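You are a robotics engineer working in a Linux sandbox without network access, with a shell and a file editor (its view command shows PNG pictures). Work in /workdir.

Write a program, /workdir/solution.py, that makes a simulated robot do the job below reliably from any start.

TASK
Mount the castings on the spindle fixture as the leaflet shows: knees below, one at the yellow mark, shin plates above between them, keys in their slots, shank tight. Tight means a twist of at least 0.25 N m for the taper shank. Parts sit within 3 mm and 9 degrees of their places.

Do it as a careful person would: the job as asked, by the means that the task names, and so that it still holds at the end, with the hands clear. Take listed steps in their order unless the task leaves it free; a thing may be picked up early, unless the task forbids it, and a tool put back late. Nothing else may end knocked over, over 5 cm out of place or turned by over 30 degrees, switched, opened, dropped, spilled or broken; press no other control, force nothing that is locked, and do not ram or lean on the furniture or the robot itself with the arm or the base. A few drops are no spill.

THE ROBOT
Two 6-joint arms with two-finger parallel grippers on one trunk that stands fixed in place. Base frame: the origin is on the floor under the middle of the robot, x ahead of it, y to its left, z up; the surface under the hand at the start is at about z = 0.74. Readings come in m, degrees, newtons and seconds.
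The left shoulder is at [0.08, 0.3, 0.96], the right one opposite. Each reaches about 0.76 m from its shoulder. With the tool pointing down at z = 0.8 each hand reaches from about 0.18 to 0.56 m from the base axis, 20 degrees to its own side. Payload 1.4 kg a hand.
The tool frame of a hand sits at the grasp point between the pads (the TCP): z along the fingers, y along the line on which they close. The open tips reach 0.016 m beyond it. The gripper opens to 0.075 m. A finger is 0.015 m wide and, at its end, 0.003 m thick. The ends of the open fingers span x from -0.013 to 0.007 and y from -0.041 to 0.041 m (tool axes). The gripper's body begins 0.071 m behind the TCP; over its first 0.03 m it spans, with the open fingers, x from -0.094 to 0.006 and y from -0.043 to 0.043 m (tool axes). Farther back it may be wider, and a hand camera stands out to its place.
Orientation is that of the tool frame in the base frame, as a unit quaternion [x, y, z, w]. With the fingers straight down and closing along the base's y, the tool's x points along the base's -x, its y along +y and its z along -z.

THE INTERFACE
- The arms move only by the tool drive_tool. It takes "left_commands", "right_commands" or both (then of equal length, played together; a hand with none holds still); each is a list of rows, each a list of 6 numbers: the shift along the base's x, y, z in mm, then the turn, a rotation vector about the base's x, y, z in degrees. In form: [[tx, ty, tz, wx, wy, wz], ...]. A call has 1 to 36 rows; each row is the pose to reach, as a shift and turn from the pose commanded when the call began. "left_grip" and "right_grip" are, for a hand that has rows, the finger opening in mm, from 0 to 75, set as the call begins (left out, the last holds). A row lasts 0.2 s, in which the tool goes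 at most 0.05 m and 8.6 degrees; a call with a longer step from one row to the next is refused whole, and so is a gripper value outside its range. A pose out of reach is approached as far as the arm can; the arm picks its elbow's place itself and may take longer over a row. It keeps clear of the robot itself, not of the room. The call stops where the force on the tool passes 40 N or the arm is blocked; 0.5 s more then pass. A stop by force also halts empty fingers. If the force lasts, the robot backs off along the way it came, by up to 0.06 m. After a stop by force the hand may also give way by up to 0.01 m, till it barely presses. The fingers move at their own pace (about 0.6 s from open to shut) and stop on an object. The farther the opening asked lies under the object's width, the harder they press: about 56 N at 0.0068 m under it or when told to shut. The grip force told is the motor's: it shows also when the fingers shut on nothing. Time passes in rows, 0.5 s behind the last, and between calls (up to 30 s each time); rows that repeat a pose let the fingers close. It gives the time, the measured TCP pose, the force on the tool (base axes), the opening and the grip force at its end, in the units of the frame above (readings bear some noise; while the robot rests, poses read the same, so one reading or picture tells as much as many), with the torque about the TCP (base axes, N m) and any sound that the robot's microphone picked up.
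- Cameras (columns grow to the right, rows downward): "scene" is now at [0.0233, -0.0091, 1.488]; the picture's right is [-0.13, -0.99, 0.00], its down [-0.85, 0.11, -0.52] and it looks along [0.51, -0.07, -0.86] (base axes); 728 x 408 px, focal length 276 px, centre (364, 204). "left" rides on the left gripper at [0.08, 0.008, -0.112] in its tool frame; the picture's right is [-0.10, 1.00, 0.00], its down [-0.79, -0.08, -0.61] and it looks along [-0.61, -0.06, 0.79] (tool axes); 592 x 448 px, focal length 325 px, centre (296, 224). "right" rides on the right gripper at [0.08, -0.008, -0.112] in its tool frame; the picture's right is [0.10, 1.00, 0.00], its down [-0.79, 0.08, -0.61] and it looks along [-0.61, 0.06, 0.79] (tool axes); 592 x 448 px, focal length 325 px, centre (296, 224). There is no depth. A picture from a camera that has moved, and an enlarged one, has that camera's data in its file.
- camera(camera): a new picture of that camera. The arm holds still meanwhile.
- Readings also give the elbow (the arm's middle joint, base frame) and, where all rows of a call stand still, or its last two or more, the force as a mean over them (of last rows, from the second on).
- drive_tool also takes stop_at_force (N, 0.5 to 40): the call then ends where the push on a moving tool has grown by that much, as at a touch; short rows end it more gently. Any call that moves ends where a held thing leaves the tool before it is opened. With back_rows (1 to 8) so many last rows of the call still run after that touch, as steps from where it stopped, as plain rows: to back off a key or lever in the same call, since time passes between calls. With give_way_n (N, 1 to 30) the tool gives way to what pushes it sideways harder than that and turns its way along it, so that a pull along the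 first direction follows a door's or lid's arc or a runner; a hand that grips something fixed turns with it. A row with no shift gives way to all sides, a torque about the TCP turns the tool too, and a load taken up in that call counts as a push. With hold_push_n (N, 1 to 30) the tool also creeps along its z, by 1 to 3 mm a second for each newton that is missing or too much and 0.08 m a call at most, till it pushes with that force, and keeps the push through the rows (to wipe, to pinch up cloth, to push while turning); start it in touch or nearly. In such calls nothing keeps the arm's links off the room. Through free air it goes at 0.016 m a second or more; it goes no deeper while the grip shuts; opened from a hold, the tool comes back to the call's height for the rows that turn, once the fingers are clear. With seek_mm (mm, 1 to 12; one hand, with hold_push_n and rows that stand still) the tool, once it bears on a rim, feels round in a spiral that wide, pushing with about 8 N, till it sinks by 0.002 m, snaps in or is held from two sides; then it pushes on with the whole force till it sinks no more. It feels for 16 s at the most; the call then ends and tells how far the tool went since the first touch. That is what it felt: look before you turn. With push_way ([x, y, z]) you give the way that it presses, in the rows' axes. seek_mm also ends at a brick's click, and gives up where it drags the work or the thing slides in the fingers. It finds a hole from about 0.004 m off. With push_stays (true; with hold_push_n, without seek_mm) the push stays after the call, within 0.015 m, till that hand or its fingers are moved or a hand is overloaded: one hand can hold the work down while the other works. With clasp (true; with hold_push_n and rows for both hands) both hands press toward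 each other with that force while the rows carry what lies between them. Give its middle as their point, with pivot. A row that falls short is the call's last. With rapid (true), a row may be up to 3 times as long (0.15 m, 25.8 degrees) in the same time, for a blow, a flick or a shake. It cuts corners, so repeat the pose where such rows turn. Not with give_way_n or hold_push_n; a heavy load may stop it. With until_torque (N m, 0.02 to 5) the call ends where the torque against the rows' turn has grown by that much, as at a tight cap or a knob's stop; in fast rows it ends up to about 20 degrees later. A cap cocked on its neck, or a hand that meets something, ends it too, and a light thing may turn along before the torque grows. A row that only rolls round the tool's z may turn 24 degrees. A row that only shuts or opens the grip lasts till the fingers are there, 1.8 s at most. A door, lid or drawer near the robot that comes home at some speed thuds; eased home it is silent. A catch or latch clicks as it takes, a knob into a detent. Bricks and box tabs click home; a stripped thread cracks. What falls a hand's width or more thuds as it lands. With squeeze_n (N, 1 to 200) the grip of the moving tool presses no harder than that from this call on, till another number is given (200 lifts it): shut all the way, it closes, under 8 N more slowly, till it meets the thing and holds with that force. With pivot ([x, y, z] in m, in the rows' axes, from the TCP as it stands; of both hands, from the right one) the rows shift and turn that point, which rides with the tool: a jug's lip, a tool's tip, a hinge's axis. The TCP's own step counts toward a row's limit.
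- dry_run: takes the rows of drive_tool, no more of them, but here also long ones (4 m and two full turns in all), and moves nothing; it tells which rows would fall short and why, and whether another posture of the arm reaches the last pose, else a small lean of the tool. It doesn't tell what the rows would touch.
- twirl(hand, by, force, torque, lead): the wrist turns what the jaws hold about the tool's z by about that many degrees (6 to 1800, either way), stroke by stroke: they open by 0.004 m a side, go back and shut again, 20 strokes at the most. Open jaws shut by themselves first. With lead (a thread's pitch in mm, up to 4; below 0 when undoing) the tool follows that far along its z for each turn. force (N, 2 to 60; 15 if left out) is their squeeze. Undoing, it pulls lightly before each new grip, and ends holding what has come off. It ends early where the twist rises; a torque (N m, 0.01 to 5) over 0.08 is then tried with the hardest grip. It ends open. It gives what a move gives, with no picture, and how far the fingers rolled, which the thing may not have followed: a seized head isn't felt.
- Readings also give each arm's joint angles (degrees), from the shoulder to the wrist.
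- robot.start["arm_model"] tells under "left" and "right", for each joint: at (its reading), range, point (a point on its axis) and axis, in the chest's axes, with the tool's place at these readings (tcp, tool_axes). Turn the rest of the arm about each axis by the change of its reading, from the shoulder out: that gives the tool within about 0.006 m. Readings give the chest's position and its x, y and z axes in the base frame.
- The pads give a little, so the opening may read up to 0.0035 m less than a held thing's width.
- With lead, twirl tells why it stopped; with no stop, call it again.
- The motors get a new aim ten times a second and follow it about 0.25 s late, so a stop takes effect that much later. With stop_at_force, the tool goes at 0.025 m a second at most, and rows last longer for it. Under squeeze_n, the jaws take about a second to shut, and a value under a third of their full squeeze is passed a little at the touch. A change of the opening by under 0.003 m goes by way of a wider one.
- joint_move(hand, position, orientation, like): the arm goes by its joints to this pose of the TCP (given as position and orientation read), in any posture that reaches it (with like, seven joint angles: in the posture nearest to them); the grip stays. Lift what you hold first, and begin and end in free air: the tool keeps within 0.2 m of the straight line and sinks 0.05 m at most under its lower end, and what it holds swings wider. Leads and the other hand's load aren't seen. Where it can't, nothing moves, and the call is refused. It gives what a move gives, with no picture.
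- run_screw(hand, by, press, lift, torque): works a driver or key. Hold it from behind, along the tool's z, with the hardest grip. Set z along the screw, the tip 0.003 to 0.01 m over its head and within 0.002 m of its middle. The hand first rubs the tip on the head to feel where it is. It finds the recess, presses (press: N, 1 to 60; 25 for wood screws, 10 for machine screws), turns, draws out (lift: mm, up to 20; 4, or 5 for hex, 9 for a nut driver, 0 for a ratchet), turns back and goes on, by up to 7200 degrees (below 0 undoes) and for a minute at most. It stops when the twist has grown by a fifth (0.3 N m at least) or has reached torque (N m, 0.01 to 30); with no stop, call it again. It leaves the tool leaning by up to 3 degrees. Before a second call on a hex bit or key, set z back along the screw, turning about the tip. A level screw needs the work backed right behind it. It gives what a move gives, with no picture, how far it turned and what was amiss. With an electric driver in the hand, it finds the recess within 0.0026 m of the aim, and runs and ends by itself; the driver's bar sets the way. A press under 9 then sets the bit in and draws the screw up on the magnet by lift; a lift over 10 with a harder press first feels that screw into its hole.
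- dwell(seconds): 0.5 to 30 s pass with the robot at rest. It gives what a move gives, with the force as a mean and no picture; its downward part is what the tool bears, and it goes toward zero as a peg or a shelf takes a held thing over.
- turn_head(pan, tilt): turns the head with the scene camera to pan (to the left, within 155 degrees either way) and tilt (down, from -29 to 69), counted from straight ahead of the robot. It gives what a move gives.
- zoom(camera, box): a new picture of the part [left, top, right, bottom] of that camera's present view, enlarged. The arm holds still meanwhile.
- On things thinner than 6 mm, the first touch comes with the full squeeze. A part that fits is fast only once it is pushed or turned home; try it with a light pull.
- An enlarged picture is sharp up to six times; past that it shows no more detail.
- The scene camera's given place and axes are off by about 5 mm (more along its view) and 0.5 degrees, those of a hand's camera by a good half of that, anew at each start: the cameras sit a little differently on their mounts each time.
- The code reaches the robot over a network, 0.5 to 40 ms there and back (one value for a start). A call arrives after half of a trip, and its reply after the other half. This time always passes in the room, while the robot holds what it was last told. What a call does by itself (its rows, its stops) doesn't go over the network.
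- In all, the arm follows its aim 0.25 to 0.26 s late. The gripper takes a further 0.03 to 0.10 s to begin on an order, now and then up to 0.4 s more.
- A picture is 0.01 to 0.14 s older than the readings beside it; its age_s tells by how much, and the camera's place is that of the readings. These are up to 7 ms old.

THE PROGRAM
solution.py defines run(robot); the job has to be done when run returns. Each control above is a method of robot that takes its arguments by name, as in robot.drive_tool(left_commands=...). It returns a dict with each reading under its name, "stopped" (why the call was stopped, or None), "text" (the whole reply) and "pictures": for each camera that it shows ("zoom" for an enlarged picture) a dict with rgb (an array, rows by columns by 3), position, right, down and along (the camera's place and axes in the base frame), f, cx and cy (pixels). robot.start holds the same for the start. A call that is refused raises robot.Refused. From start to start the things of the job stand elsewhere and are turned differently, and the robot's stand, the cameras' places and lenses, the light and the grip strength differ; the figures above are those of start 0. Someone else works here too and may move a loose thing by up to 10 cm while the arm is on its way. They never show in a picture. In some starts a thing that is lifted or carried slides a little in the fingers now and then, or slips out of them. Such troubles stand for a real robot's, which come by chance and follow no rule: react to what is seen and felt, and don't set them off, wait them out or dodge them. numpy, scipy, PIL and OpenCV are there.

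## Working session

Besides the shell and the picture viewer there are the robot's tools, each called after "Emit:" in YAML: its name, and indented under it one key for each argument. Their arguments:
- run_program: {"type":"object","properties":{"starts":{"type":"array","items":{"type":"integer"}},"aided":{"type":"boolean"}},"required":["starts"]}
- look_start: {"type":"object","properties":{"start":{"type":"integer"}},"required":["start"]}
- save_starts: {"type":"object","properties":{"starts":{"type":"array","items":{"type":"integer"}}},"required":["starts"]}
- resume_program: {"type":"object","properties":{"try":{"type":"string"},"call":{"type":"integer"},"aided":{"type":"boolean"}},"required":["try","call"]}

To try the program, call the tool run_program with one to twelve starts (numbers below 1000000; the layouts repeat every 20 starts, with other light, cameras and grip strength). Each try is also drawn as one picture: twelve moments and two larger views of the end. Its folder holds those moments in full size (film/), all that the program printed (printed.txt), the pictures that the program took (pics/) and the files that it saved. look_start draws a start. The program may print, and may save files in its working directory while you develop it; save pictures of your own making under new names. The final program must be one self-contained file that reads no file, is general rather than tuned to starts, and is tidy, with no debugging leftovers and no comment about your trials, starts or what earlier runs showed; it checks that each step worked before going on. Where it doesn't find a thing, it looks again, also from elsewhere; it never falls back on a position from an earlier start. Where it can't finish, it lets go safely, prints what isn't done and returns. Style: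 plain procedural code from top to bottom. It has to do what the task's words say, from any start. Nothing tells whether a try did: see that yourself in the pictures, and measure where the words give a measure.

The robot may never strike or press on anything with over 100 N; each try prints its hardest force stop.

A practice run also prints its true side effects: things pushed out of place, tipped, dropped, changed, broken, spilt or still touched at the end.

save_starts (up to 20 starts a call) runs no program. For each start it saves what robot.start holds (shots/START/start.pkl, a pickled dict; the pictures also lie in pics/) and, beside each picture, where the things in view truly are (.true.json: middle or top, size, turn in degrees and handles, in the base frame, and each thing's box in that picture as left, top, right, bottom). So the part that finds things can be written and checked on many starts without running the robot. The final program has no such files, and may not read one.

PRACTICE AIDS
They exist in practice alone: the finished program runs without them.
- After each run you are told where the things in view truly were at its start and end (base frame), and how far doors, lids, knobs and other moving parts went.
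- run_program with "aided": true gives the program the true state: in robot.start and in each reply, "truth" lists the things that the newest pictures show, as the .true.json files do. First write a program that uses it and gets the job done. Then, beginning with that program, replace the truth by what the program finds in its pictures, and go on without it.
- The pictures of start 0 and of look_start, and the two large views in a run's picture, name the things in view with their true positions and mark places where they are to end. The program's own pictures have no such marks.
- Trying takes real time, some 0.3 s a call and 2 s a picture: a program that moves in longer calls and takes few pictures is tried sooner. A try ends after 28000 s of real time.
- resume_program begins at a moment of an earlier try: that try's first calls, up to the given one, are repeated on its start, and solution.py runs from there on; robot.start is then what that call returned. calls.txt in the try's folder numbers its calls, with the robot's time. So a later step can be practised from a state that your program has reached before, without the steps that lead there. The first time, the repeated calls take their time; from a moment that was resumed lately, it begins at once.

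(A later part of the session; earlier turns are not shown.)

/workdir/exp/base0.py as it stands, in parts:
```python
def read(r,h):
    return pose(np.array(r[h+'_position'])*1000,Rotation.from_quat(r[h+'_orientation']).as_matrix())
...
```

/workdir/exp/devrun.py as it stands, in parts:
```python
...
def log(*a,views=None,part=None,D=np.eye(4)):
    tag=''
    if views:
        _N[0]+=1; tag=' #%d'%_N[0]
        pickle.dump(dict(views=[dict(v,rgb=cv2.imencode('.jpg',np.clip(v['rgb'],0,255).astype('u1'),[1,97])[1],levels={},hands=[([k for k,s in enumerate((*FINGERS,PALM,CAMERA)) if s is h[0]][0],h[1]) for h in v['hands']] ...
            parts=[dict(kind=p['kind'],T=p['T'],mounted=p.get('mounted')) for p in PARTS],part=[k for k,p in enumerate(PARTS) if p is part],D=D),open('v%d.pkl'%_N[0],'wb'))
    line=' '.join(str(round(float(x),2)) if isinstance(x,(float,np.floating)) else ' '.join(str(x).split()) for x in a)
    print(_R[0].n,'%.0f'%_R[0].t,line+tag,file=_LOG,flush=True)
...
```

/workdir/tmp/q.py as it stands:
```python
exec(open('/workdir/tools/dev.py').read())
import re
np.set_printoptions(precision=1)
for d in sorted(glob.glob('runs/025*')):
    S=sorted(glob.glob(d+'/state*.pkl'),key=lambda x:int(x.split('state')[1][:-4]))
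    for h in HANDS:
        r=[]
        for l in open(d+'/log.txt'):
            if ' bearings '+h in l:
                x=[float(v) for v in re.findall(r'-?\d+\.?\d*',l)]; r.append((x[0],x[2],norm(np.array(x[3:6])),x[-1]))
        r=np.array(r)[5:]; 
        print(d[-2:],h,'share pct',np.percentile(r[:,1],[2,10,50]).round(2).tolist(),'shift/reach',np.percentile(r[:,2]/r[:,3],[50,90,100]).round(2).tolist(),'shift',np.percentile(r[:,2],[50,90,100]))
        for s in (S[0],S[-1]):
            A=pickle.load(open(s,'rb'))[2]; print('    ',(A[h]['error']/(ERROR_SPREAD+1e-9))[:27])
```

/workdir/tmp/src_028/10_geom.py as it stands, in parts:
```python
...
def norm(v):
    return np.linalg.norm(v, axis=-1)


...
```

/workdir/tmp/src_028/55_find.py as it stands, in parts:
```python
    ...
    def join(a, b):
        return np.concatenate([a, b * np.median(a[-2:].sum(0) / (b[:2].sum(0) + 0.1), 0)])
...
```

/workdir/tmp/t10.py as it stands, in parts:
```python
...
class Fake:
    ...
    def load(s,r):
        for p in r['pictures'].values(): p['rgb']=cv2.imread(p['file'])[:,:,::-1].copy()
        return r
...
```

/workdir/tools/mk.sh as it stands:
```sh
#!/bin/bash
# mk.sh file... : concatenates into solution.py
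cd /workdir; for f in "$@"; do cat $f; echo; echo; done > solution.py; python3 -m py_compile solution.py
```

```bash
cd /workdir && cat src/80_act.py
```

```text
# ---------------------------------------------------------------- picking and placing

# How much a part that bears others may have shifted, and how far around it is sought.
PLAY = dict(deck=(spread(0.03, 0.03, 0.3, 1), 0), bush=(spread(0.7, 0.3, 0.3, 2), 0), tray=(spread(2, 0.3, 0.1, 1), 10))


def set_grip(robot, hand, opening, **options):
    drive(robot, hand, [ARMS[hand]["command"]], opening, **options)


def follow_decks(views, leaving_out):
    """A deck has some play on the hexagon: measures how each has turned, with all that it bears. True if that is much."""
    turned = False
    for deck in [part for part in STACK if part and part["kind"] == "deck"]:
        places = [(part, apply(inv(deck["T"]), middle(part))) for part in apart_from(PARTS[0], leaving_out)]
        group = [part for part, place in places if norm(place[:2]) < 80 and 0 < place[2] < 62]
        D, share, _ = align(views, things(group), spread(0.01, 0.01, 0.01, 1.5), things(apart_from(*group)), deck["T"][:3, 3], (1.3, 0.6, 0.3))
        if abs(rotvec(D)[2]) > 0.3 * RAD: log("deck", share, rotvec(D)[2] / RAD, (rotvec(D @ deck["T"] @ inv(PARTS[0]["T"]))[2] / RAD + 30) % 60 - 30)
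        if share > 0.33:
            turned |= abs(rotvec(D)[2]) > 0.4 * RAD
            for part in group:
                part["T"] = D @ part["T"]
    return turned


def look(robot, hands, point, leaving_out=None, size=200):
    """Views of the point from the hands' cameras, set right on the parts around it."""
    views = [snap(robot, hand, point, size) for hand in hands]
    near_stack = norm(point[:2] - PARTS[0]["T"][:2, 3]) < 90
    for _ in range(3):
        for view, hand in zip(views, hands):
            take_bearings(view, hand, [part for part in apart_from(leaving_out) if part.get("mounted") or not near_stack])
        if not (near_stack and follow_decks(views, leaving_out)):
            break
    return views


def close_on(robot, grip, T, back):
    """Brings the open fingers to T and shuts them. If they miss the part, they go back the way they came."""
    hand = grip["hand"]
    glide(robot, hand, [shifted(T, 35 * back), T], 10)
    settle(robot, hand, T, 1.7, 4)
    log("pick off", difference(tool(hand), T)[:3])
    if norm(difference(tool(hand), T)[:3]) < 5:
        set_grip(robot, hand, 0)
        log("width", ARMS[hand]["opening"], grip["width"], difference(tool(hand), T)[:3])
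        if -5 < ARMS[hand]["opening"] - grip["width"] < 3:
            return True
        set_grip(robot, hand, grip["opening"])
    glide(robot, hand, [shifted(T, 45 * back)], 10)
    return False


def way_out(hand, T):
    """Tool poses that lift the held part by 45 mm; a fallen one goes sideways out from under whatever hangs over it."""
    arm = ARMS[hand]
    tree = obstacles(apart_from(arm["part"]))
    points = apply(T, np.r_[hand_points(arm["opening"]), apply(arm["hold"], thinned(SHAPES[arm["part"]["kind"]]["skin"], 4))])

    def cost(via):
        path = np.r_[np.linspace(0 * via, via, 5)[1:], np.linspace(via, (*via[:2], 45), 8)[1:]]
        gaps = tree.query(points + path[:, None], distance_upper_bound=3)[0]
        return np.maximum(3 - gaps, 0).sum(1) @ norm(np.diff(path, axis=0, prepend=0)) + 5 * norm(via[:2])

    via = 22 * Z
    if arm["part"]["T"][2, 2] < 0.9 and cost(via) > 40:
        via = min((grid(36, 9)[:, None] + np.outer((4, 11, 22), Z)).reshape(-1, 3), key=cost)
    if via[:2].any(): log("NOTE way out", via, cost(via), cost(22 * Z))
    return [shifted(T, via), shifted(T, (*via[:2], 45))]


def tray_share(view, tray):
    """The share of the tray's edges that the view shows about where it stood."""
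    others = things(apart_from(tray))
    D = search(reduced(view, level_for(view, middle(tray), 1.3)), things([tray]), 12, others + view["hands"], level=True)[0]
    return align([view], moved(D, things([tray])), spread(3, 2, 0.5, 2), others, scales=(1.3, 1.3, 0.6))[1]


def lift(robot, hand, T, before):
    """Lifts the part that is held at T. If a casting jams in its cup so that the tray comes along, both are set down again."""
    arm, part, seat = ARMS[hand], ARMS[hand]["part"], T @ ARMS[hand]["hold"]
    glide(robot, hand, way_out(hand, T), 8)
    log("lifted", part["kind"], difference(tool(hand), shifted(T, 45 * Z))[:3], arm["trim"] / (1, 1, 1, RAD, RAD, RAD))
    for tray in PARTS:
        if tray["kind"] == "tray" and arm["part"] and norm(apply(tray["T"], CUPS) - seat[:3, 3]).min() < 8:
            shares = [tray_share(view, tray) for view in (before, snap(robot, hand, seat[:3, 3], 240))]
            log("NOTE tray" if min(shares) < 0.5 else "tray", *shares)
            if shares[0] > 0.55 and shares[1] < 0.4:
                work_in(robot, dict(part=part, placer=hand, seat=seat, site=dict(support=None, rims=[CUP_DEPTH])))
                release(robot, hand)
                part["lost"] = tray["lost"] = True


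def pick(robot, part, grip):
    """Grasps the part and lifts it, unless it is on the spindle already."""
    hand, arm = grip["hand"], ARMS[grip["hand"]]
    grasp = inv(part["T"]) @ grip["T"] @ grip["G"]
    hover = shifted(part["T"] @ grasp, 45 * Z)
    make_way(robot, hand, hover, [part["T"] @ grasp])
    if not travel(robot, hand, hover, grip["opening"]):
        return False
    trim(hand, hover, 0.5)
    views = look(robot, [hand], middle(part))
    seen, T = measure(views, part, spread(4, 0.5, 0.5, 8), 8), part["T"] @ grasp
    if leeway(hand, T) < -2:
        log("NOTE beyond reach", leeway(hand, T))
        return False
    if not (seen and close_on(robot, grip, T, Z)):
        part["lost"] = not on_spindle(part)
        return False
    arm.update(part=part, hold=inv(grip["G"]), width=arm["opening"])
    if not on_spindle(part):
        lift(robot, hand, T, views[0])
    return arm["part"] is part


def hand_over(robot, part, grip):
    """Passes the part to the other hand in the air."""
    taker, giver, T = grip["hand"], other(grip["hand"]), grip["T"] @ grip["G"]
    park(robot, taker)
    if not (travel(robot, giver, grip["T"] @ inv(ARMS[giver]["hold"])) and travel(robot, taker, T @ pose(-110 * Z), grip["opening"])):
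        return False
    for distance in (50, 30):
        glide(robot, taker, [T @ pose(-distance * Z)], 12)
        settle(robot, taker, T @ pose(-distance * Z), 2.5, 1)
        if not (ARMS[giver]["part"] and meet(robot, giver)):
            return False
        T = part["T"] @ grip["G"]
    if not close_on(robot, grip, T, -T[:3, 2]):
        return False
    release(robot, giver, -60 * tool(giver)[:3, 2])
    ARMS[taker].update(part=part, hold=inv(grip["G"]), width=ARMS[taker]["opening"])
    glide(robot, taker, [T @ pose(-40 * Z)], 12)
    return ARMS[taker]["part"] is part


def measure_hold(views, hand):
    """Measures how the part has shifted and swung between the fingers."""
    arm, T = ARMS[hand], tool(hand) @ pose(8 * Z)
    doubt = block_diag(T[:3, :3], T[:3, :3]) @ np.diag([3, 1, 3, 1.5 * RAD, 6 * RAD, 1.5 * RAD])
    swings = [T @ turn(Y, a) @ inv(T) for a in (12, -12, 24, -24, 36, -36, 50, -50)]
    seen = measure(views, arm["part"], doubt, 6, T[:3, 3], swings)
    arm["hold"] = inv(tool(hand)) @ arm["part"]["T"]
    return seen


def meet(robot, giver):
    """Both hands look at the part that one of them holds, and the other takes its bearings from it."""
    part = ARMS[giver]["part"]
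    own, facing = (snap(robot, hand, middle(part), 150) for hand in (giver, other(giver)))
    measure_hold([own], giver)
    ARMS[other(giver)]["doubt"][REST, REST] += spread(2.5, 2.5, 0.5, 0.5) ** 2
    take_bearings(facing, other(giver), [part])
    return measure_hold([own, facing], giver)


def spiral(T, centre, radius, degrees):
    """Poses that spiral out from T and back, while they twist to and fro about the centre."""
    return [about(centre, np.sin(a / 8) ** 0.7 * np.r_[radius * np.cos(a), radius * np.sin(a), 0, 0, 0, degrees * RAD * np.sin(a / 2)]) @ T
            for a in np.linspace(1, 8 * np.pi - 1e-6, 24)]


def seated(move, height=0):
    """The tool pose that holds the part so high above its seat."""
    support = move["site"]["support"]
    return shifted((support["T"] if support else np.eye(4)) @ move["seat"] @ inv(ARMS[move["placer"]]["hold"]), height * Z)


def off_seat(move):
    """How far the held part is from its seat."""
    hold = ARMS[move["placer"]]["hold"]
    return difference(tool(move["placer"]) @ hold, seated(move) @ hold)


def line_up(robot, move):
    """Measures how the part sits in the fingers, and where its site is. False if it can't go in as it is held."""
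    hand, part, support = move["placer"], move["part"], move["site"]["support"]
    views = look(robot, HANDS if support else [hand], part["T"][:3, 3], part)
    if support and support is not PARTS[0] and not measure(views, support, *PLAY[support["kind"]], support["T"][:3, 3]):
        support["lost"] = True
        return False
    seen = measure_hold(views, hand)
    log("off", off_seat(move) / (1, 1, 1, RAD, RAD, RAD), ARMS[hand]["trim"] / (1, 1, 1, RAD, RAD, RAD))
    if norm(rotvec(ARMS[hand]["hold"] @ move["grips"][-1]["G"])) < 8 * RAD:
        return seen
    tools = np.array([seated(move, 2), seated(move, move["site"]["rims"][0] + 5)])
    gaps = clearances(hand, tools, ARMS[hand]["width"] + 8, obstacles(apart_from(part)))
    log("NOTE swung", rotvec(ARMS[hand]["hold"] @ move["grips"][-1]["G"]) / RAD, np.min(gaps), leeway(hand, tools).min())
    return seen and np.min(gaps) > 2 and leeway(hand, tools).min() > -3


def work_in(robot, move):
    """Lowers the part into its site, in short steps past each rim. Where it bears, it is pressed lightly and worked about."""
    hand, arm, rims = move["placer"], ARMS[move["placer"]], move["site"]["rims"]
    stalls, stride, height = 0, 8, off_seat(move)[2]
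    while arm["part"] and stalls < 3 and height > 1.8 + 0.6 * stalls:
        rim = max([0, *(rim for rim in rims if rim < height + 5)])
        goal = max(min(rim - 4, height - 6), height - stride, -2.5)
        glide(robot, hand, [seated(move, goal)], 2 + (height - goal) / 8)
        log("down", goal, off_seat(move) / (1, 1, 1, RAD, RAD, RAD))
        stride = min(2 * stride, 26)
        if off_seat(move)[2] > max(goal + 3, 1.8):
            poses = spiral(seated(move, off_seat(move)[2] - 1), move["part"]["T"][:3, 3], 2.5 + stalls, 3 + 3 * stalls)
            glide(robot, hand, poses, 2 + stalls, press=2.5 + stalls / 2)
            log("eased", off_seat(move) / (1, 1, 1, RAD, RAD, RAD))
            stride = 7
        stalls = stalls + 1 if off_seat(move)[2] > height - 2.5 else 0
        height = min(height, off_seat(move)[2])
    return height < 3.2


def release(robot, hand, away=40 * Z):
    """Lets go where the hand is, and draws it away."""
    T = tool(hand)
    glide(robot, hand, [T], 4)
    ARMS[hand]["part"] = None
    glide(robot, hand, [T], 4, min(ARMS[hand]["opening"] + 14, 75))
    glide(robot, hand, [shifted(T, away)], 10)


def insert(robot, move):
    """Lines the held part up with its site by sight, and lets it in."""
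    hand, arm, depth = move["placer"], ARMS[move["placer"]], move["site"]["rims"][0]
    for _ in range(4):
        if off_seat(move)[2] > depth - 4:
            glide(robot, hand, [seated(move, depth + 10)], 8)
            settle(robot, hand, seated(move, depth + 10), 2.5, 1)
        if not (arm["part"] and line_up(robot, move)):
            return False
        if off_seat(move)[2] > depth - 4 and depth:
            glide(robot, hand, [seated(move, depth + 3)], 4)
            settle(robot, hand, seated(move, depth + 3), 1.2, 2)
            log("settled", off_seat(move) / (1, 1, 1, RAD, RAD, RAD))
        if work_in(robot, move):
            return True
    return False


def centre_deck(robot, move):
    """With the casting that it still holds in its bush, the hand turns the deck to the middle of its play on the hexagon."""
    hand, deck, push = move["placer"], move["site"]["deck"], 0
    for _ in range(5):
        look(robot, HANDS, move["part"]["T"][:3, 3], move["part"])
        off = (rotvec(deck["T"] @ inv(PARTS[0]["T"]))[2] / RAD + 30) % 60 - 30
        log("NOTE deck yaw", off, push)
        if abs(off) < 1 or not ARMS[hand]["part"]:
            break
        push = np.clip((push if push * off < 0 else -np.sign(off)) - off, -6, 6)
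        glide(robot, hand, [about(deck["T"][:3, 3], np.r_[0, 0, 0, 0, 0, push * RAD]) @ seated(move, 1)], 2)
    if push:
        glide(robot, hand, [seated(move)], 2)


def sits(robot, part, site, wanted, views):
    """Measures where the part has come to rest; True if it is down at the wanted pose. If it seems not to be, it is looked at from more sides."""
    guesses = [part["T"] @ inv(wanted), *(pose(rim * Z) for rim in site["rims"] if rim > 0)]
    turns = slice(3, 5 if len(symmetries(part["kind"])) > 3 else 6)
    for closer in (False, True):
        part["T"] = wanted
        seen = measure(close_views(robot, middle(part), 200) if closer else views, part, spread(1, 1.5, 1.5, 4), 5, guesses=guesses)
        part["lost"], off = not seen and "dropped", difference(part["T"], wanted)
        log("PLACED", part["kind"], off[:3], off[3:] / RAD)
        if seen and norm(off[:2]) < 0.7 * site["play"] and -6 < off[2] < 2.7 and norm(off[turns]) < site["play"] * RAD:
            if site["support"] is PARTS[0]:
                part["T"] = changed(site["T"], off * (0, 0, part["kind"] == "shank", 0, 0, 1))
            return True
    return False


def watch_site(robot, move):
    """Sends the free hand to watch the site."""
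    hand, site = move["placer"], move["site"]
    points = apply(move["end"], grid(10, 10)) + (site["rims"][0] + 3) * Z
    around = things(apart_from(move["part"])) + gripper_things(seated(move, site["rims"][0] + 5), ARMS[hand]["width"])
    own_side = unit(move["end"][:3, 3] - (seated(move) @ ARMS[hand]["mount"])[:3, 3])
    watch(robot, other(hand), np.r_[points, points + 15 * Z], around, [seated(move, up) for up in (0, 60, site["rise"] + 20)], [own_side])


def place(robot, move):
    """Brings the held part to its site and lets go of it there. If it doesn't go in at all, the hand keeps it."""
    hand, part, site, arm = move["placer"], move["part"], move["site"], ARMS[move["placer"]]
    move["seat"] = inv(site["support"]["T"]) @ move["end"] if site["support"] else move["end"]
    if not (on_spindle(part) and site["support"] is PARTS[0]):
        make_way(robot, hand, seated(move, site["rise"]), [seated(move)])
        if not travel(robot, hand, seated(move, site["rise"])):
            return False
        trim(hand, seated(move, site["rise"]), 0.7)
    if site["support"]:
        watch_site(robot, move)
    if insert(robot, move):
        if "deck" in site and sum(bool(each) for each, kind in zip(STACK, ORDER) if kind == part["kind"]) == 2:
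            centre_deck(robot, move)
    elif arm["part"]:
        if not site["support"]:
            work_in(robot, move)
        elif off_seat(move)[2] > site["rims"][0] - 4:
            glide(robot, hand, [shifted(tool(hand), 25 * Z)], 8)
            return False
    if arm["part"] and part["kind"] == "shank" and site["support"]:
        start_thread(robot, hand)
    release(robot, hand)
    wanted = seated(move) @ arm["hold"]
    return sits(robot, part, site, wanted, look(robot, HANDS if site["support"] else [hand], apply(wanted, SHAPES[part["kind"]]["middle"]), part))


def put_aside(robot, hand, upright):
    """Sets the held part down where there is room: upright at a stop, or else on the table as it is held."""
    arm, part = ARMS[hand], ARMS[hand]["part"]
    tree, grip = obstacles(apart_from(part)), dict(G=inv(arm["hold"]), width=arm["width"])
    turns = [(turn(Z, a) @ turn(Y, lean) @ arm["hold"])[:3, :3] for a in range(-90, 91, 30) for lean in (180, 160, 140)]
    sites = stops(part, tree) if upright else [on_table(resting(part["kind"], R, spot, [])) for spot in free_places(part, tree) for R in turns]
    ends = [(site, site["T"] @ S) for site in sites for S in symmetries(part["kind"])[:None if upright else 1]]
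    tools = np.array([T @ grip["G"] for _, T in ends]).reshape(-1, 4, 4)
    costs = stroke_costs(hand, tools, np.full(len(tools), opening_for(arm["width"])), 45, tree)
    log("NOTE aside", upright, costs.min(initial=99))
    if np.isfinite(costs).any():
        site, end = ends[costs.argmin()]
        place(robot, dict(part=part, placer=hand, site=site, end=end, grips=[grip]))


def carry_out(robot, move):
    """One move: a part is picked, passed from hand to hand if need be, and placed."""
    part, (first, *later) = move["part"], move["grips"]
    done = pick(robot, part, first) and all(hand_over(robot, part, grip) for grip in later) and place(robot, move)
    for hand, upright in itertools.product(HANDS, (True, False)):
        if ARMS[hand]["part"]:
            put_aside(robot, hand, upright)
    return done
```

```bash
cd /workdir; cat tools/b.sh tools/s.sh tools/l.sh tools/ed.py | head -120
```

```text
#!/bin/bash
# b.sh UNTIL MOVES [rundir call] : dev build
cd /workdir; R=None; [ -n "$3" ] && R="('/workdir/runs/$3/state$4.pkl',$4)"
echo "UNTIL,MOVES,RESUME=$1,$2,$R" > tmp/cfg.py; rm -f STOP
tools/mk.sh src/*.py tmp/cfg.py exp/devrun.py $5
#!/bin/bash
# s.sh run: only the remarkable lines
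for d in /workdir/runs/$1*; do echo -n "== $(basename $d)"
awk '$3=="MOVE"{printf "\n%s M%s %s %s %s %s;",$1,$4,$5,$6,$7,$8; next}
$3=="PLACED"{printf " P"; next} $3=="eased"{printf " e"; next} $3=="down"{printf "d"; next} $3=="settled"{printf " "; next}
$4=="deck" && $5=="yaw"{printf " y%.1f",$6; next} $3=="height"{printf " %.1f",$4; next} $3=="survey" && $4=="[]"{next} $4=="twist"{printf " T%s",$5; next} /torque grew/{next}
($3=="bearings" && $5<0.4 && $5>0)||($3=="travel" && ($NF>0.7 || $(NF-1)>0.4))||($3=="measure" && $5<0.42){printf " [%s %s %s %s %s %s]",$1,$3,$4,$5,$(NF-1),$NF; next}
$3=="watch" && $5=="inf"{printf " [%s nowatch]",$1; next}
$3=="!!"||$3=="survey"||$3=="END"||$3=="NOTE"||!($1 ~ /^[0-9]+$/){printf " {%s}",substr($0,1,130)}' $d/log.txt | sed 's/ P P P P P P/ 6P/; s/ P P P P/ P 3P/' | grep -vE "; *d+( ed*)? P$"; done
#!/bin/bash
# l.sh run [from] [to]: short log
f=$(ls -d /workdir/runs/$1*|head -1)/log.txt
awk -v a=${2:-0} -v b=${3:-99999} '!($1 ~ /^[0-9]+$/) || ($1>=a && $1<=b)' $f | awk '!($3=="bearings" && $5>0.42) && !($3=="travel" && $NF<0.5) && $3!="checkpoint"' | cut -d' ' -f1,3- | sed 's/\[ /[/g; s/\. /  /g; s/  */ /g' | cut -c1-200
def sub(f,a,b):
    import glob
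    f=glob.glob('/workdir/src/'+f+'*')[0] if '/' not in f else f
    s=open(f).read(); assert s.count(a)==1,(f,a,s.count(a)); open(f,'w').write(s.replace(a,b))
def fn(f,name,new):
    "replace (or append) a top-level function"
    import glob,re
    f=glob.glob('/workdir/src/'+f+'*')[0]
    s=open(f).read(); m=re.search(r'^(@.*\n)?def '+name+r'\(.*?(?=\n\n\n|\n*\Z)',s,re.S|re.M) if 0 else re.search(r'^def '+name+r'\(.*?(?=\n\n\n|\n*\Z)',s,re.S|re.M)
    s=s[:m.start()]+new.strip('\n')+s[m.end():] if m else s.rstrip('\n')+'\n\n\n'+new.strip('\n')+'\n'
    open(f,'w').write(re.sub(r'\n{4,}','\n\n\n',s))
```

```bash
cd /workdir && tools/l.sh 028_start68 335 440 | head -70; echo; tools/l.sh 028_start73 280 330 | head -40
```

```text
335 down 10.57 [1.3 1 13 -0 -0.3 -0.3]
336 down 7.0 [1 0.1 8.4 -0.2 -0.1 -0.3]
337 down -2.5 [1.4 -0.5 0.1 -0.3 -0.1 -0.3]
342 measure bush 0.65 [0.8 -0.2 0.1] [-0.6 0.2 -0.4] #52
342 PLACED bush [0.8 -0.4 0.1] [-0.6 0.2 -0.4]
342 MOVE 11 bush l goal 13.67 24 [615.6 86.1 756.5] tilt 45.2
344 measure bush 0.77 [0.4 -0.5 -0.4] [-0.2 -0.8 -0.8] #53
347 pick off [-0.4 1.1 1.2]
348 width 29.4 24 [0.6 0.3 3.5]
350 NOTE failed
358 survey [] #54
358 MOVE 11 bush l goal 12.86 24 [617.1 86.6 756.7] tilt 45.2
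360 measure bush 0.76 [0.4 -0.4 -0.6] [-0.3 -0.9 0.4] #55
362 pick off [0 0.8 -2.1]
363 width 28.3 24 [-0.5 0 -1.3]
365 NOTE failed
372 survey [('bush', 1)] #56
372 watch left 2.38 9.21
375 watch left 2.36 5.46
378 watch left 2.61 5.6
381 NOTE hunt bush [415 39.6 757 ] 0.23 [410.7 15.2 758.1] 0.78 #57
381 watch left 2.17 2.25
384 watch left 3.48 5.59
387 watch left 3.14 6.0
390 NOTE hunt bush [616.4 85.1 756.2] 0.74 [615.8 85 755.7] -1.0 #58
390 measure bush 0.65 [-0.2 0.1 -0.1] [-1.2 0.6 180 ] #59
390 MOVE 11 bush l>r stop 33.38 19 [615.6 85.1 755.6] tilt 40.0
392 bearings left 0.21 [2.2 -0.3 3.9] [-2.1 0.4 0.4] reach 5.87 602
392 measure bush 0.16 [2.6 -1.7 7.3] [0.1 -1.6 -14.7] #60
392 NOTE failed
399 survey [('bush', 1)] #61
399 watch right 2.33 9.24
402 watch right 2.37 5.44
405 watch right 2.6 5.64
408 NOTE hunt bush [416.2 -33.3 757 ] 0.31 [452.9 -34.3 779.6] -0.39 #62
408 watch right 1.93 3.1
411 watch right 3.87 5.3
414 watch right 2.85 7.19
417 NOTE hunt bush [517.9 -72.6 747.4] 0.19 [496.4 -67.2 760.2] 0.06 #63
418 watch left 2.48 9.63
421 watch left 3.49 5.47
424 watch left 3.09 6.01
427 NOTE hunt bush [616 85 756.7] 0.72 [615.6 85.1 755.9] -1.0 #64
427 measure bush 0.59 [-0.1 0.1 -0.1] [0.5 0.2 -180 ] #65
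427 MOVE 11 bush l>r stop 43.92 19 [615.4 85.2 755.9] tilt 15.0
429 bearings left 0.21 [1.8 -3.5 -1.2] [-0.5 0 0.9] reach 5.83 588
429 measure bush 0.14 [-2.8 0.5 -0 ] [-0 0.3 -10.4] #66
429 NOTE failed
436 survey [('bush', 1)] #67
436 watch left 2.38 9.21
439 watch left 2.36 5.43

280 settled [-1 0.1 25.2 0 0 -0.2]
281 down 18.8 [-0.6 1.4 19.5 0 0 -0.2]
282 down 13.48 [0 1.9 15.8 0.2 -0 -0.2]
283 down 2 [-0 1.4 3.2 -0 0.1 -0.3]
284 down -2.5 [0.5 1.7 2.3 0.1 -0.5 -0.4]
285 eased [-0.7 0.3 1.4 0.3 0.1 -0.2]
287 NOTE deck yaw 0.23 0
292 measure knee 0.66 [-0.7 1.9 1.8] [-0.6 -1.6 -1.5] #44
292 PLACED knee [0.3 1.5 1.8] [-0.6 -1.6 -1.5]
292 watch left 1.77 1.77
292 watch right 2.94 inf
295 measure knee 0.62 [-0.9 0.4 1.3] [-0.4 -0.4 -0.8] #45
295 PLACED knee [-0.7 0.2 1.3] [-0.4 -0.4 -0.8]
295 measure knee 0.63 [1.6 1 0.7] [-1.4 0.3 0 ] #46
295 PLACED knee [1.4 0.2 0.7] [-1.4 0.3 0 ]
295 measure knee 0.63 [1.5 -0.5 0.8] [3.6 1.1 -0.5] #47
295 PLACED knee [0.9 1.6 0.9] [3.6 1.1 -0.5]
295 MOVE 7 spacer r goal 2.0 28 [631.4 30.6 772.2] tilt 57.5
297 measure spacer 0.66 [3.6 5.7 -1.6] [-0.8 0.1 -15.1] #48
302 pick off [3.9 -1.2 3.4]
303 NOTE failed
304 travel right [170 -620 1000.] lack 0.0 0.77
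311 survey [('spacer', 1)] #49
311 watch left 2.93 9.83
314 watch left 3.83 6.0
317 watch left 4.7 6.44
320 NOTE hunt spacer [621.9 10.3 772.5] 0.63 [644.8 3.2 751.9] 0.0 #50
320 measure spacer 0.59 [-0.1 0.4 -0.2] [0.8 -1.6 0.7] #51
320 NOTE no move spacer
327 survey [('spacer', 1)] #52
327 watch left 2.93 9.84
330 watch left 3.79 6.0
```

```bash
cd /workdir && cat src/45_hand.py; cat exp/devrun.py | head -90; cat tmp/plan.py
```

```text
# ---------------------------------------------------------------- the gripper (tool axes) and the room it needs

def finger_piece():
    stations = ((-68, 5.8, -94, 23.5, 3), (-54, 5.9, -94, 23.5, 3), (-50, 6, -75, 23.3, 3), (-29, 6.2, -44, 14.25, 1.8),
                (-13, 6.35, -30, 7.3, 1), (-2, 6.5, -19.5, 5.2, 0.1), (13, 6.65, -6, 2.4, 0), (16, 4.6, -4, 0.8, 0))
    rings = [[(front, thick, z), (back, thick, z), (back, inner, z), (front, 0, z)] for z, front, back, thick, inner in stations]
    return loft([[np.mean(rings[0], 0)] * 4, *rings, [np.mean(rings[-1], 0)] * 4])


FINGERS = solid([finger_piece()]), solid([(finger_piece() * (1, -1, 1))[:, ::-1]])
PALM = solid([box((-94, -43, -86), (6, 43, -68)), box((-92, -14, -108), (-70, 14, -85)),
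              lathe([(0, -150), (28, -150), (28, -86)], 12) - (44, 0, 0)], 3)
CAMERA = solid([apply(turn(Y, -38, (84, 0, -117)), box((-14, -20, -14), (14, 20, 14))),
                apply(turn(Y, -8, (30, 0, -125)), box((-50, -8, -5), (50, 8, 5)))], 3)
FINGER_POINTS = np.r_[thinned(FINGERS[0]["skin"][FINGERS[0]["skin"][:, 2] > -20], 6), thinned(FINGERS[0]["skin"], 16)]
BODY_POINTS = np.r_[thinned(PALM["skin"], 17), thinned(CAMERA["skin"], 13)]
FINGER_PROBES = FINGER_POINTS, thinned(FINGERS[0]["skin"], 4.5)
BODY_PROBES = BODY_POINTS, thinned(np.r_[PALM["skin"], CAMERA["skin"]], 7)
ARM_RADIUS = 40
BALL = ARM_RADIUS * unit(np.random.default_rng(0).normal(size=(60, 3)))
STAND = np.concatenate([list(itertools.product(range(-2, 179, 10), range(-440, 441, 10), [852])),
                        *(centre + 68 * unit(np.random.default_rng(k).normal(size=(250, 3))) for k, centre in enumerate(
                            [(60, y, z) for y in (-300, 300) for z in (900, 940, 980)] + [(-70, 0, z) for z in range(900, 1400, 70)]))])


def gripper_things(T, opening):
    return [(FINGERS[0], T @ pose(Y * opening / 2)), (FINGERS[1], T @ pose(-Y * opening / 2)), (PALM, T)]


def placed(T, points):
    return points @ T[..., :3, :3].swapaxes(-1, -2) + T[..., None, :3, 3]


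def finger_points(opening):
    points = FINGER_POINTS + Y * np.asarray(opening)[..., None, None] / 2
    return np.concatenate([points, points * (1, -1, 1)], -2)


def hand_points(opening=75):
    return np.r_[finger_points(opening), BODY_POINTS]


def arm_points(hand, T):
    return np.r_[apply(T, hand_points()), (arm_line(hand, T)[:, None] + BALL).reshape(-1, 3)]


def obstacles(parts, *more):
    return cKDTree(np.concatenate([*(apply(T, shape["skin"]) for shape, T in things(parts)), STAND, *CLUTTER, *more]), balanced_tree=False)


def gap(poses, probes, tree, most):
    """How far a body keeps from the obstacles and the table in each pose. Where it comes close, its finer probes are used."""
    gaps, close = np.zeros(len(poses)), np.ones(len(poses), bool)
    for points in probes:
        at = placed(poses[close], points)
        gaps[close] = np.minimum(tree.query(at, distance_upper_bound=most)[0].min(-1), at[..., 2].min(-1) - TABLE + 4).clip(max=most)
        close, most = (gaps > 1.5) & (gaps < 13), 13
    return gaps


def clearances(hand, tools, opening, tree, most=20):
    """The gaps that the fingers and the rest of the arm keep, for tool poses."""
    fingers = np.array([tools, tools * (1, -1, 1, 1)])
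    fingers[..., 3] += fingers[..., 1] * np.reshape(opening, (-1, 1)) / 2
    line = arm_line(hand, tools)
    arm = np.minimum(tree.query(line, distance_upper_bound=ARM_RADIUS + most)[0], line[..., 2] - TABLE + 4).min(-1) - ARM_RADIUS
    return np.minimum(*(gap(T, FINGER_PROBES, tree, most) for T in fingers)), np.minimum(gap(tools, BODY_PROBES, tree, most), arm)


# development wrapper: logs, checkpoints, resume
import pickle, time as _time, traceback, os
np.set_printoptions(precision=1,suppress=True,linewidth=170)
class Halt(Exception): pass
class Rec:
    def __init__(s,robot,n):
        s.r=robot; s.start=robot.start; s.Refused=robot.Refused; s.f=open('log.pkl','wb'); s.n=n; s.t=robot.start.get('time_s',0); s.put('start',{},robot.start,0); s.last=robot.start; s.truth=None
    def put(s,name,kw,out,dt):
        o=dict(out); o['pictures']={k:{a:b for a,b in v.items() if a!='rgb'} for k,v in out.get('pictures',{}).items()}
        pickle.dump((s.n,name,kw,o,dt),s.f); s.f.flush()
    def __getattr__(s,name):
        def call(**kw):
            t=_time.time(); s.n+=1; out=getattr(s.r,name)(**kw); s.put(name,kw,out,_time.time()-t); s.t=out.get('time_s',s.t)
            if 'left_position' in out: s.last=out
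            if out.get('truth'): s.truth=out['truth']
            if out['stopped'] or 'out of reach' in out['text'] or 'ound' in out['text']: log('!!',name,str(out['stopped'])[:80],[l for l in out['text'].split('\n') if not l.startswith(('left','right','chest','time','head','stop'))])
            return out
        return call
_R=[None]; _LOG=open('log.txt','w'); _N=[0]
def _draw(v,th,others,crop,size=300):
    P,W=outline(v,th,others,1500); px=project(v,P); im=np.clip(v['rgb'][:,:,::-1],0,255).astype('u1')
    if crop is not None:
        q=project(v,crop); c=(q.min(0)+q.max(0))/2; h=(q.max(0)-q.min(0)).max()/2*1.6; s=size/2/h
        im=cv2.warpAffine(im,np.array([[s,0,size/2-s*c[0]],[0,s,size/2-s*c[1]]]),(size,size),flags=cv2.INTER_CUBIC); px=(px-c)*s+size/2
    im=im.copy()
    for u,w in px.round().astype(int):
        if 0<=w<im.shape[0] and 0<=u<im.shape[1]: im[w,u]=(0,255,0)
    return im
def log(*a,views=None,part=None,D=np.eye(4)):
    tag=''
    if views:
        _N[0]+=1; tag=' #%d'%_N[0]
        pickle.dump(dict(views=[dict(v,rgb=cv2.imencode('.jpg',np.clip(v['rgb'],0,255).astype('u1'),[1,97])[1],levels={},hands=[([k for k,s in enumerate((*FINGERS,PALM,CAMERA)) if s is h[0]][0],h[1]) for h in v['hands']]) for v in views],
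            parts=[dict(kind=p['kind'],T=p['T'],mounted=p.get('mounted')) for p in PARTS],part=[k for k,p in enumerate(PARTS) if p is part],D=D),open('v%d.pkl'%_N[0],'wb'))
    line=' '.join(str(round(float(x),2)) if isinstance(x,(float,np.floating)) else ' '.join(str(x).split()) for x in a)
    print(_R[0].n,'%.0f'%_R[0].t,line+tag,file=_LOG,flush=True)
def checkpoint(robot):
    for h in HANDS: ARMS[h]['lens']['levels']={}
    pickle.dump((PARTS,CLUTTER,ARMS,STACK,robot.start),open('state%d.pkl'%robot.n,'wb')); log('checkpoint')
    _N.append(0)
    if sum(map(bool,STACK))>=UNTIL or len(_N)>MOVES+1 or os.path.exists('/workdir/STOP'): raise Halt
_run,_prepare=run,prepare
def prepare(robot):
    if not RESUME: return _prepare(robot)
    P,C,A,S,robot.start=pickle.load(open(RESUME[0],'rb')); PARTS[:]=P; CLUTTER[:]=C; ARMS.update(A); STACK[:len(S)]=S
    for k in DECKS:
        if STACK[k]: c=STACK[k]['T']@symmetries('deck'); STACK[k]['T']=c[nearest(c,site_for(k)['T'])]
    return True
def run(robot):
    _R[0]=Rec(robot,RESUME[1] if RESUME else 0); t=_time.time()
    try: _run(_R[0])
    except Halt: pass
    except Exception: log(traceback.format_exc()); print(traceback.format_exc()[-900:])
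    log('END',sum(map(bool,STACK)),'real',_time.time()-t,'cpu',_time.process_time()); print('stack',sum(map(bool,STACK)))
exec(open('/workdir/tools/dev.py').read())
from multiprocessing import Pool
for h in HANDS: ARMS[h]=dict(error=np.zeros(33))
def f(n):
    _,P,C=pickle.load(open(f'tmp/lay{n}.pkl','rb')); PARTS[:]=P; CLUTTER[:]=[C]; STACK[:]=[None]*18; out=n+':'; t=time.time()
    if missing('knee') and os.path.exists(f'tmp/knee{n}.pkl'): PARTS.append(pickle.load(open(f'tmp/knee{n}.pkl','rb')))
    for _ in range(40):
        if all(STACK): break
        step=STACK.index(None); site=site_for(step); kind=ORDER[step]; m=best_move(kind,site)
        if m is None: out+=' NONE '+kind; break
        goal=m['site'] is site
        if not goal or m['cost']>3 or m['part']['T'][2,2]<.9:
            out+=' | %d%s %s%s %.1f w%.0f tilt%.0f>%.0f %s'%(step,m['part']['kind'][:3],'>'.join(g['hand'][0] for g in m['grips']),'',m['cost'],m['grips'][0]['width'],np.arccos(-(m['grips'][0]['T']@m['grips'][0]['G'])[2,2])/RAD,np.arccos(-(m['end']@m['grips'][-1]['G'])[2,2])/RAD,'goal' if goal else (m['site']['support'] or dict(kind='table'))['kind'])
        m['part']['T']=m['end']
        if goal: m['part']['mounted']=True; STACK[step]=m['part']; m['part']['T']=site['T']
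    return out+' (%.0fs)'%(time.time()-t)
for o in Pool(2).imap(f,sys.argv[1:]): print(o)
```

```bash
cd /workdir && cat tools/q.py | head -30; cat > tmp/tw.py <<'E'
import pickle,glob,os,re
for d in sorted(glob.glob('/workdir/runs/0[12]*_start*')):
    f=d+'/log.pkl'
    if not os.path.exists(f) or not os.path.exists(d+'/log.txt'): continue
    L={}
    with open(f,'rb') as h:
        while 1:
            try: r=pickle.load(h)
            except Exception: break
            if len(r)==5: L[r[0]]=r
    mv=None
    for l in open(d+'/log.txt'):
        w=l.split()
        if len(w)>3 and w[2]=='MOVE': mv=w
        if len(w)>3 and w[2]=='width' and mv:
            n=int(w[0]); W=float(w[4]); g=None
            for k in range(n-1,int(mv[0]),-1):
                if k in L:
                    gs=[v for a,v in L[k][2].items() if a.endswith('_grip')]
                    if gs: g=gs[0]; break
            if g and g>min(W+16,75)+1: print(os.path.basename(d),n,mv[4],'twist %.0f'%((g-W-16)/.7),w[3],w[4],'tilt',mv[-1])
E
timeout 300 python3 tmp/tw.py | head -60
```

```text
# q.py RUN START from to: commanded joints, and read - commanded
exec(open('/workdir/tools/dev.py').read())
np.set_printoptions(precision=1)
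def track(run,s):
    L=loadlog((run,s)); C={h:rd(L[0][3],h) for h in HANDS}
    for n,name,kw,o,dt in L:
        if name=='joint_move': C[kw['hand']]=pose(np.array(kw['position'])*1000,Rotation.from_quat(kw['orientation']).as_matrix())
        if name=='drive_tool':
            h='left' if 'left_commands' in kw else 'right'
            path=[changed(C[h],np.array(r)*(1,1,1,RAD,RAD,RAD)) for r in kw[h+'_commands']]; C[h]=path[-1]
            yield n,h,inverse(h,np.array(path))/RAD,np.delete(o[h+'_joint angles'],2),o,difference(rd(o,h),C[h])[:3]
if len(sys.argv)>4:
    run,s,a,b=map(int,sys.argv[1:5]); t=0
    for n,h,q,r,o,d in track(run,s):
        if a<=n<=b: print(n,h[0],len(q),'%.1fs'%(o['time_s']-t),*[' '.join(str(x).split()) for x in (q[-1].round(),r-q[-1],d.round(),np.round(o[h+'_contact_force']),np.array(o[h+'_moment']))],round(o[h+'_grip_width']*1000),'STOP' if o['stopped'] else '',*[l[:250] for l in o['text'].split('\n') if 'reach' in l])
        t=o['time_s']
017_start4 142 knee twist 12 46.9 48.0 tilt 35.49
023_start22 336 knee twist 12 54.6 50.6 tilt 30.05
023_start22 542 knee twist 12 48.3 48.0 tilt 60.94
025_start39 145 knee twist 12 46.9 48.0 tilt 35.5
026_start40 395 bush twist 12 23.6 24 tilt 40.0
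026_start42 482 bush twist 12 18.2 19 tilt 55.0
026_start43 65 bush twist 12 18.8 19 tilt 35.0
026_start43 348 bush twist 12 18.6 19 tilt 49.92
026_start47 250 knee twist 12 50.5 50.6 tilt 60.7
026_start55 287 knee twist 12 0.0 50.6 tilt 15.59
026_start55 384 knee twist 12 9.1 10.0 tilt 35.47
026_start56 235 knee twist 12 50.8 50.6 tilt 25.1
026_start56 406 bush twist 12 23.5 24 tilt 50.0
028_start68 348 bush twist 34 29.4 24 tilt 45.2
028_start68 363 bush twist 24 28.3 24 tilt 45.2
028_start68 459 bush twist 34 29.6 24 tilt 10.0
028_start75 275 knee twist 12 50.2 50.6 tilt 10.53
```

```bash
cd /workdir && cat > tmp/rel.py <<'E'
exec(open('/workdir/tools/dev.py').read())
for n in range(20):
    f=f'tmp/lay{n}.pkl'
    if not os.path.exists(f): print(n,'none'); continue
    _,P,C=pickle.load(open(f,'rb')); F=P[0]['T'][:2,3]
    print(n,'fix',F.round(), ' '.join('%s(%d,%d|%d)'%(p['kind'][:4],*(p['T'][:2,3]-F),norm(p['T'][:2,3]-F)) for p in P[1:] if p['T'][0,3]>F[0]+20 and abs(p['T'][1,3]-F[1])<200 or norm(p['T'][:2,3]-F)<135))
E
timeout 100 python3 tmp/rel.py | head -30; ls tmp/lay* tmp/knee*
```

```text
0 fix [499. -99.] deck(83,-109|137) bush(108,117|159) bush(-104,-71|126) bush(-107,-10|107)
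1 fix [497.  51.] spac(144,45|151) bush(-122,-34|126)
2 fix [ 552. -109.] knee(88,196|216)
3 fix [503.  -2.] deck(25,-174|176) bush(101,38|108)
4 fix [501. 105.] spac(121,84|147) bush(42,149|155) bush(-117,-43|125)
5 fix [454. -99.] deck(60,-163|174) shin(27,138|141) bush(-111,-66|129) bush(-101,-9|102)
6 fix [509. -47.] bush(71,99|122)
7 fix [ 557. -145.] deck(105,-169|199) flan(-48,-122|131) spac(-51,106|118)
8 fix [507.   1.] spac(86,-100|132) knee(35,190|193) bush(116,81|142) bush(-128,34|132) bush(138,-16|139)
9 fix [494. -48.] spac(106,43|115) shin(57,148|159) knee(137,142|197)
10 fix [ 502. -100.] shin(23,173|174) knee(103,167|196) bush(150,86|173) bush(-113,60|128)
11 fix [558. -70.] spac(-111,-66|130) knee(99,198|221) bush(-26,107|110)
12 none
13 fix [509.   3.] deck(26,-165|167) spac(130,26|133) shin(36,195|199) knee(115,188|221)
14 none
15 fix [502.   1.] deck(66,-195|206) bush(46,127|135)
16 fix [508. -50.] deck(50,-170|178)
17 fix [457. -93.] shin(24,191|193) knee(103,195|221) bush(20,118|119) bush(100,64|119)
18 none
19 none
tmp/knee0.pkl
tmp/knee13.pkl
tmp/knee15.pkl
tmp/knee2.pkl
tmp/lay0.pkl
tmp/lay1.pkl
tmp/lay10.pkl
tmp/lay11.pkl
tmp/lay13.pkl
tmp/lay15.pkl
tmp/lay16.pkl
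tmp/lay17.pkl
tmp/lay2.pkl
tmp/lay3.pkl
tmp/lay4.pkl
tmp/lay5.pkl
tmp/lay6.pkl
tmp/lay7.pkl
tmp/lay8.pkl
tmp/lay9.pkl
```

```bash
cd /workdir && for d in runs/02[568]_start*; do echo -n "$(basename $d): "; awk '$4=="stroke"{printf "[%s %s %s] ",$5,$6,$7} $3=="height"{printf " h%.1f",$4} $4=="twist"{printf " %s",$5}' $d/log.txt | cut -c1-420; echo; done | grep -v '^$' | head -40
```

```text
025_start32: [left 30 50.0]  h181.3 h180.7 h180.0 h179.4 h178.6 h178.0 h177.3 h176.7 h176.1 h176.6 h176.1
025_start34: [left 29 57.5]  h181.2 h180.4 h179.8 h179.2 h178.5 h177.9 h177.2 h176.6 h176.1 h175.7 h176.0 h176.2 h176.6
025_start38: [right 31 40.0]  h182.3 h181.7 h180.9 h180.2 h179.5 h178.8 h178.1 h177.5 h176.9 h176.8 h176.9
025_start39: [right 31 50.0]  h181.6 h180.7 h180.2 h179.4 h178.7 h177.8 h177.3 h176.7 h176.5 h176.6
026_start40: [right 31 35.0]  h182.0 h181.2 h180.6 h179.9 h179.2 h178.5 h177.8 h177.2 h176.5 0.25 0.93 1.13 h175.8
026_start42: [right 28 50.0]  h181.6 h180.9 h180.4 h179.8 h179.2 h178.5 h178.0 h177.4 h176.9 0.23 0.24 h176.4 0.88 0.62 h176.5
026_start43: [left 29 70.0]  h181.5 h180.8 h180.2 h179.5 h178.9 h178.4 h177.8 h177.2 h176.5 0.21 0.51 0.63 h176.1
026_start45: [right 34 20.0]  h181.7 h180.9 h180.1 h179.3 h178.6 h177.9 h177.1 h176.6 0.22 0.38 0.41 0.84 0.96 h176.6
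026_start47: [right 29 50.0]  h181.2 h180.6 h180.0 h179.4 h178.8 h178.1 h177.5 h177.0 h176.4 0.23 0.83 0.7 h176.8
026_start53: 
026_start55: [left 29 57.5]  h181.9 h181.9 h181.9 h181.9 h181.9 h181.9 h181.9 h181.9 h181.9 h181.9 h181.9 h181.9 h181.9 h181.9 h181.9 h181.9 h181.9 h181.9 h181.9 h181.9 h181.9 h181.9 h181.9 h181.9 h181.9 h181.9 h181.9 h181.9 h181.9 h181.9 h181.9 h181.9 h181.9 h181.9 h181.9 h181.9 h181.9 h181.9 h181.9
026_start56: [right 31 45.0]  h181.9 h181.3 h180.7 h180.1 h179.7 h178.9 h178.2 h177.6 0.41 0.7 0.73 h177.2
028_start61: [left 31 45.0]  h181.7 h181.1 h180.4 h179.7 h179.1 h178.4 h177.8 h177.1 h176.5 0.35 0.97 0.9 h176.4
028_start64: [left 31 25.0]  h181.7 h180.9 h180.2 h179.3 h178.6 h177.9 h177.3 h176.6 0.22 h176.1 0.29 0.4 0.79 1.02 h176.2
028_start66: [right 30 40.0]  h182.1 h181.4 h180.8 h180.1 h179.4 h178.7 h178.1 h177.5 h176.9 0.32 0.36 0.63 0.36 0.8 0.96 h176.6
028_start68: 
028_start69: [right 32 45.0]  h182.5 h181.4 h180.2 h180.8 h180.6 h180.7 h180.6 h180.6 h180.5 h180.4 h180.3 h180.2 h180.1 h180.1 h180.0 h180.0 h179.8 h179.8 h179.8 h179.7 h179.6 h179.5 h179.5 h179.5 h179.5 h179.4 h179.3 h179.2 h179.2 h179.1 h179.1 h179.0 h178.9 h178.8 h178.8 h178.8 h178.7 h178.6 h178.5
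028_start70: 
028_start71: 
028_start73: [right 29 70.0]  h182.5 h182.1 h181.4 h180.8 h180.1 h178.5 h178.9 h178.4 h176.6 0.21 0.28 0.38 h175.3 0.28 0.87 0.81 h176.7
028_start75: [left 29 55.0]  h181.0 h180.4 h179.7 h179.0 h178.4 h177.8 h177.2 h176.5 h176.0 0.26 0.27 0.27 h175.9 0.28 0.71 0.75 h176.8
028_start77: [right 34 20.0]  h182.2 h181.5 h180.8 h180.0 h179.2 h178.5 h177.8 0.21 0.37 0.46 0.55 h177.1
```

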